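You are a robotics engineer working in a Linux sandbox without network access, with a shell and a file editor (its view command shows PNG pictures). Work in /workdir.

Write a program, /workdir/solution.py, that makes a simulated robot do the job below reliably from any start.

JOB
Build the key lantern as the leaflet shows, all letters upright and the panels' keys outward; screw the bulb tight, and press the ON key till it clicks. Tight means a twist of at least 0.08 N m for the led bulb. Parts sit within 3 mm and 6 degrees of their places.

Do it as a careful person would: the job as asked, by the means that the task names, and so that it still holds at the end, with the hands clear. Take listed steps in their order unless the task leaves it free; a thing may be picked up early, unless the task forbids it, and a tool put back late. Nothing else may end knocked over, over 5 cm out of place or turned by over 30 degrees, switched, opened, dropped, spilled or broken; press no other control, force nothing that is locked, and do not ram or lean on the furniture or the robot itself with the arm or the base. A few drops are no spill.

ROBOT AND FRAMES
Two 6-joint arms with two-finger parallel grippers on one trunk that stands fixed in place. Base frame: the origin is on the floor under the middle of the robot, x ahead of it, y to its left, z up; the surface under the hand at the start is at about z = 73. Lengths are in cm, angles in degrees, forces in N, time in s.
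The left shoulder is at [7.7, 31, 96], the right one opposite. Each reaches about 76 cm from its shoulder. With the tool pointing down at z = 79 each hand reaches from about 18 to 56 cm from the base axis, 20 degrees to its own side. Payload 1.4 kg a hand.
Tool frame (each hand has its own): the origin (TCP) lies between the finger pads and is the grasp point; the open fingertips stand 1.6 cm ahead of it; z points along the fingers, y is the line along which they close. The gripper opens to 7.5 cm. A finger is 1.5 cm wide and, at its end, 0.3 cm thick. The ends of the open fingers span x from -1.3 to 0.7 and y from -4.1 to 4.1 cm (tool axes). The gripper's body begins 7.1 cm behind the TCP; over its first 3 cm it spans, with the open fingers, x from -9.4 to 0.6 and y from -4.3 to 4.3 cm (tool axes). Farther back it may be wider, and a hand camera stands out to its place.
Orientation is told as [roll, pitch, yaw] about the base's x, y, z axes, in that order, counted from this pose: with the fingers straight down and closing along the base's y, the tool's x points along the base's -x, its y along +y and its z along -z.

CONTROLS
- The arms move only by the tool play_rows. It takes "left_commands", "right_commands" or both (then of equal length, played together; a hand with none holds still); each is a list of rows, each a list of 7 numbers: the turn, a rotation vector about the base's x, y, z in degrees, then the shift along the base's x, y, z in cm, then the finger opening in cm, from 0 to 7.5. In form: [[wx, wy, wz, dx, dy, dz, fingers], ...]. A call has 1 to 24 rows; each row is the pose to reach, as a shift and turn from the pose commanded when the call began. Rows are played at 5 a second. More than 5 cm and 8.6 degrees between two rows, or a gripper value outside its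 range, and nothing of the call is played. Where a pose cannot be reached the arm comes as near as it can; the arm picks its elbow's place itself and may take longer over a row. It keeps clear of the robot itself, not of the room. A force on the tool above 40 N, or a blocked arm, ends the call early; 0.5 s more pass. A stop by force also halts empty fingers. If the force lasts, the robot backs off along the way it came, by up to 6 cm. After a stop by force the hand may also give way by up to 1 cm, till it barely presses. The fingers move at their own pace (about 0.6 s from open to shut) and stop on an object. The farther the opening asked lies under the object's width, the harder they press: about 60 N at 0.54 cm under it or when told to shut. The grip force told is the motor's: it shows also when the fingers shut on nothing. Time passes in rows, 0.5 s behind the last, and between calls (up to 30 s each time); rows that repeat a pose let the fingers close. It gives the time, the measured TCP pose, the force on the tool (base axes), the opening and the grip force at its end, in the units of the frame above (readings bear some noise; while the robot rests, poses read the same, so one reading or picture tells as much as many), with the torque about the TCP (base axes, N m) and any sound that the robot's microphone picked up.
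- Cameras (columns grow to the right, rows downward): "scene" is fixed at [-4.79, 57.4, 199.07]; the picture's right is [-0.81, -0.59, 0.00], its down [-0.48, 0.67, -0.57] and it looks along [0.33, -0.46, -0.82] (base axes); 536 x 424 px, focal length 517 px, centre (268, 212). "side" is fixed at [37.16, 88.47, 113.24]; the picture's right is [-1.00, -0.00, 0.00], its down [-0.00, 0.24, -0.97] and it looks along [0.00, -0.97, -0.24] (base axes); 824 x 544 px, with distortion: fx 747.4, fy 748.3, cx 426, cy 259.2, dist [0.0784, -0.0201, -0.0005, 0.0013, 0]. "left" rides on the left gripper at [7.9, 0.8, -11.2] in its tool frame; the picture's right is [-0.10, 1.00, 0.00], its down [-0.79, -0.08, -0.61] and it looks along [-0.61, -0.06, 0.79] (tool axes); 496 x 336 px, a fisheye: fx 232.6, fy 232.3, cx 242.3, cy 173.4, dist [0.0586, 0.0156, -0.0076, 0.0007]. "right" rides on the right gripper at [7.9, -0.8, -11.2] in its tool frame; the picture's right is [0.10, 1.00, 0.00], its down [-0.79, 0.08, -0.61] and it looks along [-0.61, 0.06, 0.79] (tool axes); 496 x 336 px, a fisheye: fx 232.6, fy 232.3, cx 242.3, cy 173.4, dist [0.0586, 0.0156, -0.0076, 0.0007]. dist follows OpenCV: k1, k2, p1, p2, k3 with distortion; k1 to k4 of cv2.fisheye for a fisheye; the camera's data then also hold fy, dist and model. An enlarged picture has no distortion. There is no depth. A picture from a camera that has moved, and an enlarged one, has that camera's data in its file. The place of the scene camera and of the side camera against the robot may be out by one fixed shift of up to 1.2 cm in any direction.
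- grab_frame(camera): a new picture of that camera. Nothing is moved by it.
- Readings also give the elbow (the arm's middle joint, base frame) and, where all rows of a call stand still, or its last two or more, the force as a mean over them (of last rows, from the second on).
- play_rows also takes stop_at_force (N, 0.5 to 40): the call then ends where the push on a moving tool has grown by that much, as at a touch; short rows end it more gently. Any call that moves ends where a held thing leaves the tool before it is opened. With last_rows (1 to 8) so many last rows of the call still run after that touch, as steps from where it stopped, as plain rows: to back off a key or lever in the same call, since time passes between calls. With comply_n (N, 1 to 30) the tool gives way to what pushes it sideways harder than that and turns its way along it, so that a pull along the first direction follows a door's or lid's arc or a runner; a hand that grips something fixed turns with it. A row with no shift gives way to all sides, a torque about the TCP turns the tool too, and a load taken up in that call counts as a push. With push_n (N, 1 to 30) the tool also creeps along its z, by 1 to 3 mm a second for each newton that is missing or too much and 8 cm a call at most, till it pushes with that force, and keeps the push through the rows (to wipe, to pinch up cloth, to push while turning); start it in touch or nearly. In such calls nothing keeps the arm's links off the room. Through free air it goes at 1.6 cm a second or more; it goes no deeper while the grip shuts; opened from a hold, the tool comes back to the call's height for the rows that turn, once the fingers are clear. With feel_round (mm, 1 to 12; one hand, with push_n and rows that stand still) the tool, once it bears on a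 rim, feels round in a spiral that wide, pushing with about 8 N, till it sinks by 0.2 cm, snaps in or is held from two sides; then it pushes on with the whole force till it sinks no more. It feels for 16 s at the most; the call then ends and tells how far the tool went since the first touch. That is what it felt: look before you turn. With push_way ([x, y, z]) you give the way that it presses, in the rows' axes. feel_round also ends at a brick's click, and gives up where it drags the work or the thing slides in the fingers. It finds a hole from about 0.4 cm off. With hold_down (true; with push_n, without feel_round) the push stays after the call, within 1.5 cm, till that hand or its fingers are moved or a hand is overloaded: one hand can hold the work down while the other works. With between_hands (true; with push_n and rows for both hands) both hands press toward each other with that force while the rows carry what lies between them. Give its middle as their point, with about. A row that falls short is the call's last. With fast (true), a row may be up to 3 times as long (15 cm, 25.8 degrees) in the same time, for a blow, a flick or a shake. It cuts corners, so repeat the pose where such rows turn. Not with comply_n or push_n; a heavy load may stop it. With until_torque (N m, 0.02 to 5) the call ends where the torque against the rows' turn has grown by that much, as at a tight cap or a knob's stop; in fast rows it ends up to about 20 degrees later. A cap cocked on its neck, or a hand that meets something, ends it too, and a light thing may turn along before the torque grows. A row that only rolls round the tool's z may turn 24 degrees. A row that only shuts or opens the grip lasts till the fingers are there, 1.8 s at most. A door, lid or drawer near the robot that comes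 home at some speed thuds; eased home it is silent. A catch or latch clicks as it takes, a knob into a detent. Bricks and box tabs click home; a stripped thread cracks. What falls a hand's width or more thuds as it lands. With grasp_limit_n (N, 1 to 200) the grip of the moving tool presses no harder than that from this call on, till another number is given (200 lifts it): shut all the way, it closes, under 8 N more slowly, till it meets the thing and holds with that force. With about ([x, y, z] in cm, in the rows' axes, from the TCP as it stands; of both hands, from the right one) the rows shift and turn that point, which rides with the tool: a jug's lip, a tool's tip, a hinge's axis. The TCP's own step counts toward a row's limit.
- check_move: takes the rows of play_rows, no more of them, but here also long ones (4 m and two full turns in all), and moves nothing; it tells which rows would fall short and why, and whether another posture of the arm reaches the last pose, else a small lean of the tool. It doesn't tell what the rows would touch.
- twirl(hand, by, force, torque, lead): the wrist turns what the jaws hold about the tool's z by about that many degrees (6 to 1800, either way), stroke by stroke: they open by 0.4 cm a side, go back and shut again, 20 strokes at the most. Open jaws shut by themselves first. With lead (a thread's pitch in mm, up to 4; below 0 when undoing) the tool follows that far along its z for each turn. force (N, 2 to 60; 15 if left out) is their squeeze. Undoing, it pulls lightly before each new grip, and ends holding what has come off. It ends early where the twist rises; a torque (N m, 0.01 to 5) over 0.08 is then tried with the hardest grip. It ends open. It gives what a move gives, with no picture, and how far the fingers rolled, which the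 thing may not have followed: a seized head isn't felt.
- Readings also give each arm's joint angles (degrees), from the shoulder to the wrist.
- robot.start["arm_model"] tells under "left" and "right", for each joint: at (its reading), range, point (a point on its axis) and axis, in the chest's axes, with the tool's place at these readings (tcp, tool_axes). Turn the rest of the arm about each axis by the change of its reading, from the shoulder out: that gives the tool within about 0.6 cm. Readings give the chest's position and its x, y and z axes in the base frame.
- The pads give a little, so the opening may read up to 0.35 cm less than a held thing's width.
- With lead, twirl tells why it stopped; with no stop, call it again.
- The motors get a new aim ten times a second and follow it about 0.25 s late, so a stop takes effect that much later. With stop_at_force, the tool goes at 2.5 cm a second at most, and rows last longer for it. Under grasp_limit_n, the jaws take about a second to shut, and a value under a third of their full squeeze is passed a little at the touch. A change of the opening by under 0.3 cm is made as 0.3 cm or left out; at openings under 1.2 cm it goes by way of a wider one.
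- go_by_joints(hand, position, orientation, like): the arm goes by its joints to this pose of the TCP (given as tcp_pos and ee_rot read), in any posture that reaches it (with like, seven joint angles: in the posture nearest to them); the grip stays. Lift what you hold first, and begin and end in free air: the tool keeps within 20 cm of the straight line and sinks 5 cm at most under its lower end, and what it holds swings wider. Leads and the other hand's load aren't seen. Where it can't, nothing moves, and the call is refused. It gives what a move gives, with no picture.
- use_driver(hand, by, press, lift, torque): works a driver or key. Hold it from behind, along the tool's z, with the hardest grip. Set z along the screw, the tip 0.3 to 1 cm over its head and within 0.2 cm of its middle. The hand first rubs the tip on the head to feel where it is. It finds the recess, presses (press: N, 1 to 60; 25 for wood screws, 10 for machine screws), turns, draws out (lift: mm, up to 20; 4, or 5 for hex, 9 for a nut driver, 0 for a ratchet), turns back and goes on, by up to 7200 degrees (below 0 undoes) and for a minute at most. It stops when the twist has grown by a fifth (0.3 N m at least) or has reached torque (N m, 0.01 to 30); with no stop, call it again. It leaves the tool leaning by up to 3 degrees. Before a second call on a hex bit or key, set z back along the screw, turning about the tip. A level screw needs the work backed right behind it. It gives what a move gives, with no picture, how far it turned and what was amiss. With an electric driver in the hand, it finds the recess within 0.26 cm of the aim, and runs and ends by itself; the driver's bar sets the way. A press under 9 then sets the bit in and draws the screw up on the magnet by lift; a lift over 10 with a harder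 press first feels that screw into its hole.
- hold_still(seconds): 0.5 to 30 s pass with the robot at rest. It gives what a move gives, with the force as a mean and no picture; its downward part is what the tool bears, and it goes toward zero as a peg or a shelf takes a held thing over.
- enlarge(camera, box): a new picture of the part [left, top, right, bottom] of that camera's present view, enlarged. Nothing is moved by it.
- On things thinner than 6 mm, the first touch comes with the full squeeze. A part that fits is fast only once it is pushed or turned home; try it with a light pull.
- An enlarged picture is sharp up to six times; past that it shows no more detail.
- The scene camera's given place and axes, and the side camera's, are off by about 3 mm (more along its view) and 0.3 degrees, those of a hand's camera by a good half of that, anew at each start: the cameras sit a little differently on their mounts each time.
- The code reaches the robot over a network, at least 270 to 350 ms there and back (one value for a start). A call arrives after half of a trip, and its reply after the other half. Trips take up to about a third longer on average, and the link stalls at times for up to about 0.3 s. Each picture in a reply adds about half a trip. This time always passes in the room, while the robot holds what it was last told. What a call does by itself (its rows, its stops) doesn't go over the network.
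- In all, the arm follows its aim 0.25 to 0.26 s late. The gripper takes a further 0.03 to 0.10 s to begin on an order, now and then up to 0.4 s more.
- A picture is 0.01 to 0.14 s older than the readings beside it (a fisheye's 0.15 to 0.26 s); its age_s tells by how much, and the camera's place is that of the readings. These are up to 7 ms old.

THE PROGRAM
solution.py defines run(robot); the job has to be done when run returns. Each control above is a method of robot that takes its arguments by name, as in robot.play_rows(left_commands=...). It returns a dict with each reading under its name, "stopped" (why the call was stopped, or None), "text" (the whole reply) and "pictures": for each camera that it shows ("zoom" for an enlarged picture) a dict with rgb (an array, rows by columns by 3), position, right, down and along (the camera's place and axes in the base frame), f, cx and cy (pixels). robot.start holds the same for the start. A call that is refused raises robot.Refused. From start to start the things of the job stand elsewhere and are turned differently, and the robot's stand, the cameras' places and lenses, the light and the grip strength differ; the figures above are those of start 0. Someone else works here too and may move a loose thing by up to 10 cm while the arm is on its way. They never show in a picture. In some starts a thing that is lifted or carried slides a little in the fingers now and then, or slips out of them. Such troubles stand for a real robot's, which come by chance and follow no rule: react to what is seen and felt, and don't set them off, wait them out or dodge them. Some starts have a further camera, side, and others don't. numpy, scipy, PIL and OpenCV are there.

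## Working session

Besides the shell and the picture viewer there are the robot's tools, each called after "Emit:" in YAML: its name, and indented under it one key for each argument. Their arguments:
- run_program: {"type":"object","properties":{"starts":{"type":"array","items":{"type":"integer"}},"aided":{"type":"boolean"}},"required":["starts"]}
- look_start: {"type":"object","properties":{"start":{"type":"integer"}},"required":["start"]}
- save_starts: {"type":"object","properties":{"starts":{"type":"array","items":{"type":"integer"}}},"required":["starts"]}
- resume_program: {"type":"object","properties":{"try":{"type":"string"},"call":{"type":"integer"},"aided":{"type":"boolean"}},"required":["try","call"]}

Start 0 reads:
t: 0.0
left_tcp_pos: [27.22, 44.92, 99.73]
left_ee_rot: [0.4, 0.2, 0.5]
left_force: [0.6, 0.6, -0.7]
left_torque: [-0.01, 0.01, 0.0]
left_gripper_width: 7.5
left_grip_force: 0.0
left_joint angles: [-30.1, 5.4, 0.0, 95.0, 79.6, 90.4, -29.5]
left_elbow: [9.88, 32.19, 122.3]
right_tcp_pos: [31.09, -53.77, 95.92]
right_ee_rot: [-0.6, -0.4, -0.6]
right_force: [-0.9, 0.7, -0.7]
right_torque: [-0.03, 0.01, -0.01]
right_gripper_width: 7.5
right_grip_force: 0.2
right_joint angles: [-38.8, 23.2, 0.0, 81.2, 74.9, 90.2, -38.2]
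right_elbow: [15.59, -37.8, 120.32]
chest position: [-0.02, -0.01, 96.0]
chest axes: [[1.0, -0.0004, 0.0], [0.0004, 1.0, 0.0], [0.0, 0.0, 1.0]]
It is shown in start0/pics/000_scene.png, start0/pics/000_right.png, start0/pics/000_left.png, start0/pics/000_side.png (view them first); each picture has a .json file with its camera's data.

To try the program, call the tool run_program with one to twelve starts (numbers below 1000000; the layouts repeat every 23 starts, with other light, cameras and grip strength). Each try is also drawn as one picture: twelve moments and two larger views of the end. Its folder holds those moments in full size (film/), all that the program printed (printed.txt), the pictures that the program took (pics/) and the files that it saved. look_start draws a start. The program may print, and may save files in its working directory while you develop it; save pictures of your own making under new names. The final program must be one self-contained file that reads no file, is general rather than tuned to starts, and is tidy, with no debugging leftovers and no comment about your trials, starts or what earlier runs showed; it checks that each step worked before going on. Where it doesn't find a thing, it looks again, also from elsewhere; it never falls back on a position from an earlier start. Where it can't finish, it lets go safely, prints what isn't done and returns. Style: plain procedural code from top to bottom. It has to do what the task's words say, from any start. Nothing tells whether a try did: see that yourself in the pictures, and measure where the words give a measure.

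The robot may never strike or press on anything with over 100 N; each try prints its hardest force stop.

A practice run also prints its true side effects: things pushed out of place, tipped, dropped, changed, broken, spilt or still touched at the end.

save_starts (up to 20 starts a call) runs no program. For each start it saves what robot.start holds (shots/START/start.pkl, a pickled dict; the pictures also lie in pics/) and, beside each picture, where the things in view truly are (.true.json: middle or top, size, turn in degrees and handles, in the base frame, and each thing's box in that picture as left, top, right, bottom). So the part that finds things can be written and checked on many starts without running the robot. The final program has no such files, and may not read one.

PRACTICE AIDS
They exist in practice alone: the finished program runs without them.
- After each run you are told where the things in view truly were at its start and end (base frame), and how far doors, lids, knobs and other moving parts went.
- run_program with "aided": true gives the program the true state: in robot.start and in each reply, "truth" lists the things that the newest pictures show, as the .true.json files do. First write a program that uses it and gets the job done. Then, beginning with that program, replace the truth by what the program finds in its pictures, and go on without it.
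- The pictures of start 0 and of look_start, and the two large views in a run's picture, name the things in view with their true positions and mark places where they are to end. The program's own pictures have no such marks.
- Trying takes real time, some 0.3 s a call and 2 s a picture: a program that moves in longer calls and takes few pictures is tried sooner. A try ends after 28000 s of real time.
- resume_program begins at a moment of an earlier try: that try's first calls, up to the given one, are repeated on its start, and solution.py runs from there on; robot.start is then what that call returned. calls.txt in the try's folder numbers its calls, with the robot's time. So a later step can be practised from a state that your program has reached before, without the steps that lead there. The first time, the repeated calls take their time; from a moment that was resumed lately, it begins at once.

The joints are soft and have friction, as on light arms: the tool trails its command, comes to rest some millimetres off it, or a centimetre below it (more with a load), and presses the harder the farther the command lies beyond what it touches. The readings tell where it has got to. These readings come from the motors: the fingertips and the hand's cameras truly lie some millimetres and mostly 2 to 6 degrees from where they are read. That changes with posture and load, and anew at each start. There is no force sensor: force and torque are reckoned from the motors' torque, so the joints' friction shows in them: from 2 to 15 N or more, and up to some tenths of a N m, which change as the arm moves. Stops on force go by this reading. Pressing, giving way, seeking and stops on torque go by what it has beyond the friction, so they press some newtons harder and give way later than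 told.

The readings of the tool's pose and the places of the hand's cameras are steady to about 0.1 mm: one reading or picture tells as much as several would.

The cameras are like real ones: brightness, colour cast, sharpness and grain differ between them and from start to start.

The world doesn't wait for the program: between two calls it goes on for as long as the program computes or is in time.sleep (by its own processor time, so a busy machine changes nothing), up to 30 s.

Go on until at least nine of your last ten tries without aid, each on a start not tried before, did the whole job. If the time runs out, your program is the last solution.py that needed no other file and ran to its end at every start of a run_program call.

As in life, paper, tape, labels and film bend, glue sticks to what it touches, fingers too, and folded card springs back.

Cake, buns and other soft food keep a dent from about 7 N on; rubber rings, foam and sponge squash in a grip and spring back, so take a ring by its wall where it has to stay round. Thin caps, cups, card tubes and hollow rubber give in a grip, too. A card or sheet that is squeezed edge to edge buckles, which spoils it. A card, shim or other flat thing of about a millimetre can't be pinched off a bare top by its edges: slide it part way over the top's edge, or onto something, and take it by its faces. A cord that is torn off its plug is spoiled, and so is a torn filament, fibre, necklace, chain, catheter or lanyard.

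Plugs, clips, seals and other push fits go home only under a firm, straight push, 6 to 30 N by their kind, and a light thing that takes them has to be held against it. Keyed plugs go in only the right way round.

```bash
cd /workdir; ls -laR . | head -60; cat start0/pics/*.json; nproc; free -g; python3 -c "import cv2, scipy, numpy, sys; print(cv2.__version__, scipy.__version__, numpy.__version__, sys.version)"
```

```text
.:
total 16
drwxr-xr-x  4 agent agent 4096 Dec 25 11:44 .
drwxr-xr-x 22 root  root  4096 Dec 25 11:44 ..
drwxr-xr-x  2 agent agent 4096 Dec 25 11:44 pics
drwxr-xr-x  3 agent agent 4096 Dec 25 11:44 start0

./pics:
total 8
drwxr-xr-x 2 agent agent 4096 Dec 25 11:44 .
drwxr-xr-x 4 agent agent 4096 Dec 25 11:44 ..

./start0:
total 12
drwxr-xr-x 3 agent agent 4096 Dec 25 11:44 .
drwxr-xr-x 4 agent agent 4096 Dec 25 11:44 ..
drwxr-xr-x 2 agent agent 4096 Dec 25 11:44 pics

./start0/pics:
total 1420
drwxr-xr-x 2 agent agent   4096 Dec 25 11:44 .
drwxr-xr-x 3 agent agent   4096 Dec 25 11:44 ..
-rw-r--r-- 1 agent agent    271 Jan  1  1970 000_left.json
-rw-r--r-- 1 agent agent 253483 Jan  1  1970 000_left.png
-rw-r--r-- 1 agent agent    274 Jan  1  1970 000_right.json
-rw-r--r-- 1 agent agent 254338 Jan  1  1970 000_right.png
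-rw-r--r-- 1 agent agent    196 Jan  1  1970 000_scene.json
-rw-r--r-- 1 agent agent 366501 Jan  1  1970 000_scene.png
-rw-r--r-- 1 agent agent    271 Jan  1  1970 000_side.json
-rw-r--r-- 1 agent agent 545638 Jan  1  1970 000_side.png
{"position": [19.45, 45.56, 110.99], "right": [0.089, 0.996, 0.0061], "down": [0.7901, -0.0744, 0.6085], "along": [0.6065, -0.0494, -0.7935], "f": 232.6, "cx": 242.3, "cy": 173.4, "fy": 232.3, "dist": [0.0586, 0.0156, -0.0076, 0.0007], "model": "fisheye", "age_s": 0.212}{"position": [23.17, -54.22, 107.06], "right": [-0.0861, 0.9962, -0.0109], "down": [0.7833, 0.0744, 0.6172], "along": [0.6158, 0.0446, -0.7867], "f": 232.6, "cx": 242.3, "cy": 173.4, "fy": 232.3, "dist": [0.0586, 0.0156, -0.0076, 0.0007], "model": "fisheye", "age_s": 0.213}{"position": [-4.79, 57.4, 199.07], "right": [-0.8104, -0.5859, 0.0], "down": [-0.4817, 0.6664, -0.5691], "along": [0.3334, -0.4612, -0.8223], "f": 517.3, "cx": 268.0, "cy": 212.0, "age_s": 0.087}{"position": [37.16, 88.47, 113.24], "right": [-1.0, -0.0023, 0.0], "down": [-0.0005, 0.242, -0.9703], "along": [0.0022, -0.9703, -0.242], "f": 747.4, "cx": 426.0, "cy": 259.2, "fy": 748.3, "dist": [0.0784, -0.0201, -0.0005, 0.0013, 0], "model": "radial", "age_s": 0.057}2
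               total        used        free      shared  buff/cache   available
Mem:               3           0           3           0           0           3
Swap:              0           0           0
4.12.0 1.16.1 2.3.5 3.13.15 (main, Aug  5 2026, 12:25:43) [GCC 15.3.0]
```

View /workdir/start0/pics/000_scene.png

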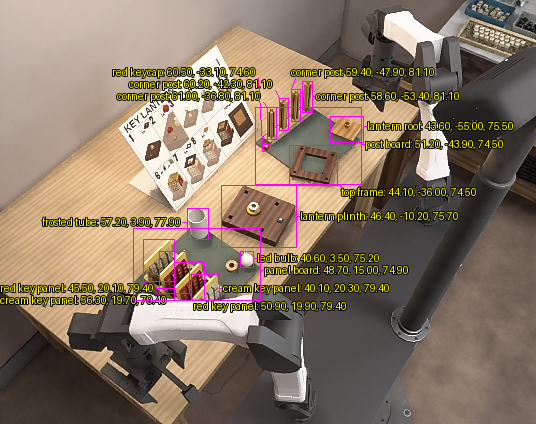

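View /workdir/start0/pics/000_right.png

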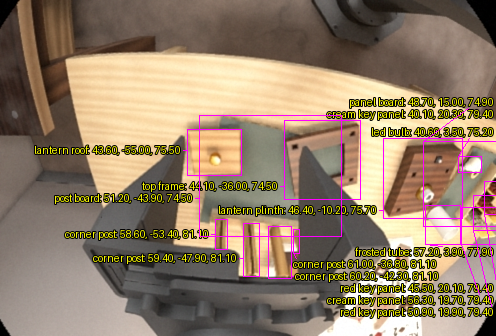

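View /workdir/start0/pics/000_left.png

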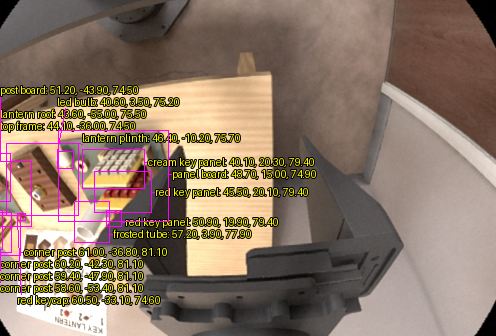

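View /workdir/start0/pics/000_side.png

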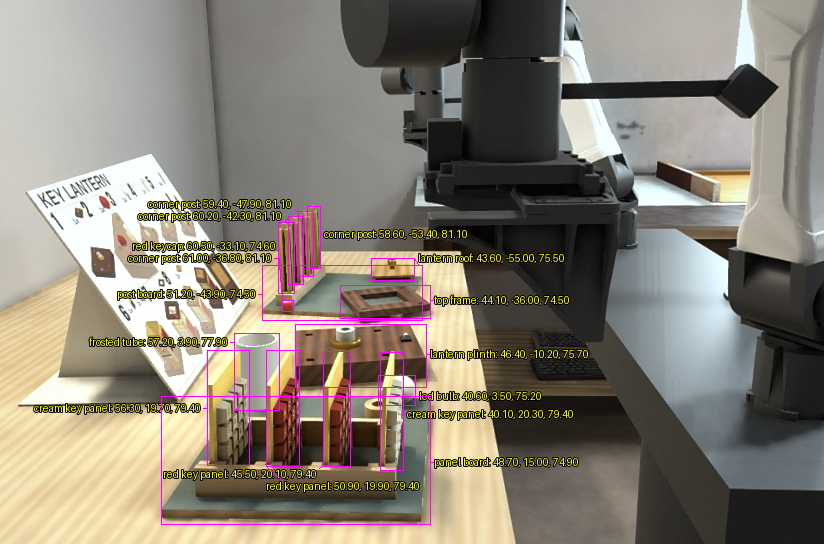

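Emit:
save_starts:
  starts: [0,1,2,3,4,5,6,7,8,9,10,11,12,13,14,15,16,17,18,19]

```text
shots/0: start.pkl, pics/000_scene.true.json, pics/000_right.true.json, pics/000_left.true.json, pics/000_side.true.json
shots/1: start.pkl, pics/000_scene.true.json, pics/000_right.true.json, pics/000_left.true.json, pics/000_side.true.json
shots/2: start.pkl, pics/000_scene.true.json, pics/000_right.true.json, pics/000_left.true.json, pics/000_side.true.json
shots/3: start.pkl, pics/000_scene.true.json, pics/000_right.true.json, pics/000_left.true.json, pics/000_side.true.json
shots/4: start.pkl, pics/000_scene.true.json, pics/000_right.true.json, pics/000_left.true.json, pics/000_side.true.json
shots/5: start.pkl, pics/000_scene.true.json, pics/000_right.true.json, pics/000_left.true.json, pics/000_side.true.json
shots/6: start.pkl, pics/000_scene.true.json, pics/000_right.true.json, pics/000_left.true.json, pics/000_side.true.json
shots/7: start.pkl, pics/000_scene.true.json, pics/000_right.true.json, pics/000_left.true.json, pics/000_side.true.json
shots/8: start.pkl, pics/000_scene.true.json, pics/000_right.true.json, pics/000_left.true.json, pics/000_side.true.json
shots/9: start.pkl, pics/000_scene.true.json, pics/000_right.true.json, pics/000_left.true.json, pics/000_side.true.json
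shots/10: start.pkl, pics/000_scene.true.json, pics/000_right.true.json, pics/000_left.true.json, pics/000_side.true.json
shots/11: start.pkl, pics/000_scene.true.json, pics/000_right.true.json, pics/000_left.true.json, pics/000_side.true.json
shots/12: start.pkl, pics/000_scene.true.json, pics/000_right.true.json, pics/000_left.true.json, pics/000_side.true.json
shots/13: start.pkl, pics/000_scene.true.json, pics/000_right.true.json, pics/000_left.true.json, pics/000_side.true.json
shots/14: start.pkl, pics/000_scene.true.json, pics/000_right.true.json, pics/000_left.true.json, pics/000_side.true.json
shots/15: start.pkl, pics/000_scene.true.json, pics/000_right.true.json, pics/000_left.true.json, pics/000_side.true.json
shots/16: start.pkl, pics/000_scene.true.json, pics/000_right.true.json, pics/000_left.true.json, pics/000_side.true.json
shots/17: start.pkl, pics/000_scene.true.json, pics/000_right.true.json, pics/000_left.true.json, pics/000_side.true.json
shots/18: start.pkl, pics/000_scene.true.json, pics/000_right.true.json, pics/000_left.true.json, pics/000_side.true.json
shots/19: start.pkl, pics/000_scene.true.json, pics/000_right.true.json, pics/000_left.true.json, pics/000_side.true.json
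```

Emit:
save_starts:
  starts: [20,21,22,23,24,25,26,27,28,29,30,31,32,33,34,35,36,37,38,39]

```text
shots/20: start.pkl, pics/000_scene.true.json, pics/000_right.true.json, pics/000_left.true.json, pics/000_side.true.json
shots/21: start.pkl, pics/000_scene.true.json, pics/000_right.true.json, pics/000_left.true.json, pics/000_side.true.json
shots/22: start.pkl, pics/000_scene.true.json, pics/000_right.true.json, pics/000_left.true.json, pics/000_side.true.json
shots/23: start.pkl, pics/000_scene.true.json, pics/000_right.true.json, pics/000_left.true.json, pics/000_side.true.json
shots/24: start.pkl, pics/000_scene.true.json, pics/000_right.true.json, pics/000_left.true.json, pics/000_side.true.json
shots/25: start.pkl, pics/000_scene.true.json, pics/000_right.true.json, pics/000_left.true.json, pics/000_side.true.json
shots/26: start.pkl, pics/000_scene.true.json, pics/000_right.true.json, pics/000_left.true.json, pics/000_side.true.json
shots/27: start.pkl, pics/000_scene.true.json, pics/000_right.true.json, pics/000_left.true.json, pics/000_side.true.json
shots/28: start.pkl, pics/000_scene.true.json, pics/000_right.true.json, pics/000_left.true.json, pics/000_side.true.json
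shots/29: start.pkl, pics/000_scene.true.json, pics/000_right.true.json, pics/000_left.true.json, pics/000_side.true.json
shots/30: start.pkl, pics/000_scene.true.json, pics/000_right.true.json, pics/000_left.true.json, pics/000_side.true.json
shots/31: start.pkl, pics/000_scene.true.json, pics/000_right.true.json, pics/000_left.true.json, pics/000_side.true.json
shots/32: start.pkl, pics/000_scene.true.json, pics/000_right.true.json, pics/000_left.true.json, pics/000_side.true.json
shots/33: start.pkl, pics/000_scene.true.json, pics/000_right.true.json, pics/000_left.true.json, pics/000_side.true.json
shots/34: start.pkl, pics/000_scene.true.json, pics/000_right.true.json, pics/000_left.true.json, pics/000_side.true.json
shots/35: start.pkl, pics/000_scene.true.json, pics/000_right.true.json, pics/000_left.true.json, pics/000_side.true.json
shots/36: start.pkl, pics/000_scene.true.json, pics/000_right.true.json, pics/000_left.true.json, pics/000_side.true.json
shots/37: start.pkl, pics/000_scene.true.json, pics/000_right.true.json, pics/000_left.true.json, pics/000_side.true.json
shots/38: start.pkl, pics/000_scene.true.json, pics/000_right.true.json, pics/000_left.true.json, pics/000_side.true.json
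shots/39: start.pkl, pics/000_scene.true.json, pics/000_right.true.json, pics/000_left.true.json, pics/000_side.true.json
```

```bash
cd /workdir; ls -R shots/0; cat shots/0/pics/000_scene.true.json; python3 -c "
import pickle
d=pickle.load(open('shots/0/start.pkl','rb'))
for k,v in d.items():
    if k=='pictures':
        for c,p in v.items(): print(c,{a:(b if a!='rgb' else b.shape) for a,b in p.items()})
    else: print(k,repr(v))
"
```

```text
shots/0:
pics
start.pkl

shots/0/pics:
000_left.json
000_left.png
000_left.true.json
000_right.json
000_right.png
000_right.true.json
000_scene.json
000_scene.png
000_scene.true.json
000_side.json
000_side.png
000_side.true.json
{"time_s": 0.0, "things": [{"name": "lantern plinth", "centre": [46.4, -10.2, 75.7], "size": [14.0, 17.2, 5.4], "yaw": -80.0, "tilt": 0, "foot_top_z": [73.0, 78.4], "box": [221, 185, 296, 247]}, {"name": "frosted tube", "centre": [57.2, 3.9, 77.9], "size": [5.0, 5.0, 8.0], "yaw": 136.0, "tilt": 0, "foot_top_z": [73.9, 81.9], "box": [187, 208, 208, 239]}, {"name": "corner post", "centre": [61.0, -36.8, 81.1], "size": [1.8, 1.8, 14.3], "yaw": 82.0, "tilt": 0, "foot_top_z": [74.0, 88.3], "box": [267, 107, 276, 139]}, {"name": "corner post", "centre": [60.2, -42.3, 81.1], "size": [1.8, 1.8, 14.3], "yaw": -8.0, "tilt": 0, "foot_top_z": [74.0, 88.3], "box": [279, 98, 288, 130]}, {"name": "corner post", "centre": [59.4, -47.9, 81.1], "size": [1.8, 1.8, 14.3], "yaw": 82.0, "tilt": 0, "foot_top_z": [74.0, 88.3], "box": [291, 89, 300, 121]}, {"name": "corner post", "centre": [58.6, -53.4, 81.1], "size": [1.8, 1.8, 14.3], "yaw": 172.0, "tilt": 0, "foot_top_z": [74.0, 88.3], "box": [302, 81, 312, 112]}, {"name": "cream key panel", "centre": [40.1, 20.3, 79.4], "size": [9.1, 1.4, 11.0], "yaw": -92.0, "tilt": 2, "foot_top_z":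 [73.9, 84.9], "box": [191, 274, 219, 300]}, {"name": "red key panel", "centre": [45.5, 20.1, 79.4], "size": [9.1, 1.4, 11.0], "yaw": -92.0, "tilt": 2, "foot_top_z": [73.9, 84.9], "box": [174, 262, 204, 300]}, {"name": "cream key panel", "centre": [56.3, 19.7, 79.4], "size": [9.1, 1.4, 11.0], "yaw": -92.0, "tilt": 2, "foot_top_z": [73.9, 84.9], "box": [143, 239, 174, 281]}, {"name": "red key panel", "centre": [50.9, 19.9, 79.4], "size": [9.1, 1.4, 11.0], "yaw": -92.0, "tilt": 2, "foot_top_z": [73.9, 84.9], "box": [159, 251, 189, 293]}, {"name": "top frame", "centre": [44.1, -36.0, 74.5], "size": [12.6, 12.6, 1.2], "yaw": 111.0, "tilt": 0, "foot_top_z": [73.9, 75.1], "box": [289, 145, 337, 185]}, {"name": "lantern roof", "centre": [43.6, -55.0, 75.5], "size": [8.2, 8.2, 3.3], "yaw": -84.0, "tilt": 0, "foot_top_z": [73.9, 77.2], "box": [330, 116, 363, 142]}, {"name": "led bulb", "centre": [40.6, 3.5, 75.2], "size": [3.5, 3.5, 5.8], "yaw": -79.0, "tilt": 68, "foot_top_z": [72.1, 78.2], "box": [240, 251, 253, 267]}, {"name": "red keycap", "centre": [60.5, -33.1, 74.6], "size": [1.8, 1.8, 1.4], "yaw": 11.0, "tilt": 0, "foot_top_z": [73.9, 75.2], "box": [262, 144, 269, 151]}, {"name": "post board", "centre": [51.2, -43.9, 74.5], "size": [25.0, 24.0, 3.0], "yaw": -98.0, "tilt": 0, "foot_top_z": [73.0, 76.0], "box": [255, 107, 361, 184]}, {"name": "panel board", "centre": [48.7, 15.0, 74.9], "size": [25.0, 24.0, 3.9], "yaw": -92.0, "tilt": 0, "foot_top_z": [73.0, 76.9], "box": [133, 228, 260, 300]}]}stopped None
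text 't: 0.0\nleft_tcp_pos: [27.22, 44.92, 99.73]\nleft_ee_rot: [0.4, 0.2, 0.5]\nleft_force: [0.6, 0.6, -0.7]\nleft_torque: [-0.01, 0.01, 0.0]\nleft_gripper_width: 7.5\nleft_grip_force: 0.0\nleft_joint angles: [-30.1, 5.4, 0.0, 95.0, 79.6, 90.4, -29.5]\nleft_elbow: [9.88, 32.19, 122.3]\nright_tcp_pos: [31.09, -53.77, 95.92]\nright_ee_rot: [-0.6, -0.4, -0.6]\nright_force: [-0.9, 0.7, -0.7]\nright_torque: [-0.03, 0.01, -0.01]\nright_gripper_width: 7.5\nright_grip_force: 0.2\nright_joint angles: [-38.8, 23.2, 0.0, 81.2, 74.9, 90.2, -38.2]\nright_elbow: [15.59, -37.8, 120.32]\nchest position: [-0.02, -0.01, 96.0]\nchest axes: [[1.0, -0.0004, 0.0], [0.0004, 1.0, 0.0], [0.0, 0.0, 1.0]]'
t 0.0
left_tcp_pos [27.22, 44.92, 99.73]
left_ee_rot [0.4, 0.2, 0.5]
left_force [0.6, 0.6, -0.7]
left_torque [-0.01, 0.01, 0.0]
left_gripper_width 7.5
left_grip_force 0.0
left_joint angles [-30.1, 5.4, 0.0, 95.0, 79.6, 90.4, -29.5]
left_elbow [9.88, 32.19, 122.3]
right_tcp_pos [31.09, -53.77, 95.92]
right_ee_rot [-0.6, -0.4, -0.6]
right_force [-0.9, 0.7, -0.7]
right_torque [-0.03, 0.01, -0.01]
right_gripper_width 7.5
right_grip_force 0.2
right_joint angles [-38.8, 23.2, 0.0, 81.2, 74.9, 90.2, -38.2]
right_elbow [15.59, -37.8, 120.32]
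chest position [-0.02, -0.01, 96.0]
chest axes [[1.0, -0.0004, 0.0], [0.0004, 1.0, 0.0], [0.0, 0.0, 1.0]]
scene {'position': array([ -4.79,  57.4 , 199.07]), 'right': array([-0.8104, -0.5859,  0.    ]), 'down': array([-0.4817,  0.6664, -0.5691]), 'along': array([ 0.3334, -0.4612, -0.8223]), 'f': 517.3, 'cx': 268.0, 'cy': 212.0, 'age_s': 0.087, 'rgb': (424, 536, 3)}
right {'position': array([ 23.17, -54.22, 107.06]), 'right': array([-0.0861,  0.9962, -0.0109]), 'down': array([0.7833, 0.0744, 0.6172]), 'along': array([ 0.6158,  0.0446, -0.7867]), 'f': 232.6, 'cx': 242.3, 'cy': 173.4, 'fy': 232.3, 'dist': array([ 0.0586,  0.0156, -0.0076,  0.0007]), 'model': 'fisheye', 'age_s': 0.213, 'rgb': (336, 496, 3)}
left {'position': array([ 19.45,  45.56, 110.99]), 'right': array([0.089 , 0.996 , 0.0061]), 'down': array([ 0.7901, -0.0744,  0.6085]), 'along': array([ 0.6065, -0.0494, -0.7935]), 'f': 232.6, 'cx': 242.3, 'cy': 173.4, 'fy': 232.3, 'dist': array([ 0.0586,  0.0156, -0.0076,  0.0007]), 'model': 'fisheye', 'age_s': 0.212, 'rgb': (336, 496, 3)}
side {'position': array([ 37.16,  88.47, 113.24]), 'right': array([-1.    , -0.0023,  0.    ]), 'down': array([-5.000e-04,  2.420e-01, -9.703e-01]), 'along': array([ 0.0022, -0.9703, -0.242 ]), 'f': 747.4, 'cx': 426.0, 'cy': 259.2, 'fy': 748.3, 'dist': array([ 0.0784, -0.0201, -0.0005,  0.0013,  0.    ]), 'model': 'radial', 'age_s': 0.057, 'rgb': (544, 824, 3)}
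arm_model {'left': {'at': [-30.06, 5.4, 0.0, 95.02, 79.59, 90.45, -29.54], 'range': [[-148.0, 173.0], [-88.0, 118.0], [0.0, 0.0], [2.0, 175.0], [-88.0, 88.0], [2.0, 178.0], [-118.0, 118.0]], 'point': [[6.0, 30.0, -4.09], [7.73, 31.0, 0.0], [7.73, 31.0, 0.0], [9.88, 32.24, 26.28], [31.68, 44.86, 27.75], [35.09, 46.84, 20.35], [31.66, 44.88, 16.82]], 'axis': [[0.0, 0.0, -1.0], [-0.5009, 0.8655, 0.0], [0.0, 0.0, 0.0], [-0.5009, 0.8655, 0.0], [-0.5009, 0.8655, 0.0], [0.8655, 0.5009, -0.0001], [0.004, -0.0067, 1.0]], 'slides': [False, False, False, False, False, False, False], 'tcp': [27.21, 44.93, 3.74], 'tool_axes': [[-1.0, -0.0091, 0.0039], [-0.0091, 0.9999, 0.0068], [-0.004, 0.0067, -1.0]]}, 'right': {'at': [-38.8, 23.19, 0.0, 81.21, 74.89, 90.17, -38.19], 'range': [[-148.0, 173.0], [-88.0, 118.0], [0.0, 0.0], [2.0, 175.0], [-88.0, 88.0], [2.0, 178.0], [-118.0, 118.0]], 'point': [[6.0, -30.0, -4.09], [7.56, -31.25, 0.0], [7.56, -31.25, 0.0], [15.66, -37.77, 24.27], [35.32, -53.57, 23.98], [38.47, -56.1, 16.63], [35.42, -53.66, 13.05]], 'axis': [[0.0, 0.0, 1.0], [0.6266, 0.7794, 0.0], [0.0, 0.0, 0.0], [0.6266, 0.7794, 0.0], [0.6266, 0.7794, 0.0], [-0.7793, 0.6265, -0.0123], [0.0077, -0.0101, -0.9999]], 'slides': [False, False, False, False, False, False, False], 'tcp': [31.12, -53.75, -0.08], 'tool_axes': [[-0.9999, 0.0106, -0.0078], [0.0107, 0.9999, -0.01], [0.0077, -0.0101, -0.9999]]}}
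```

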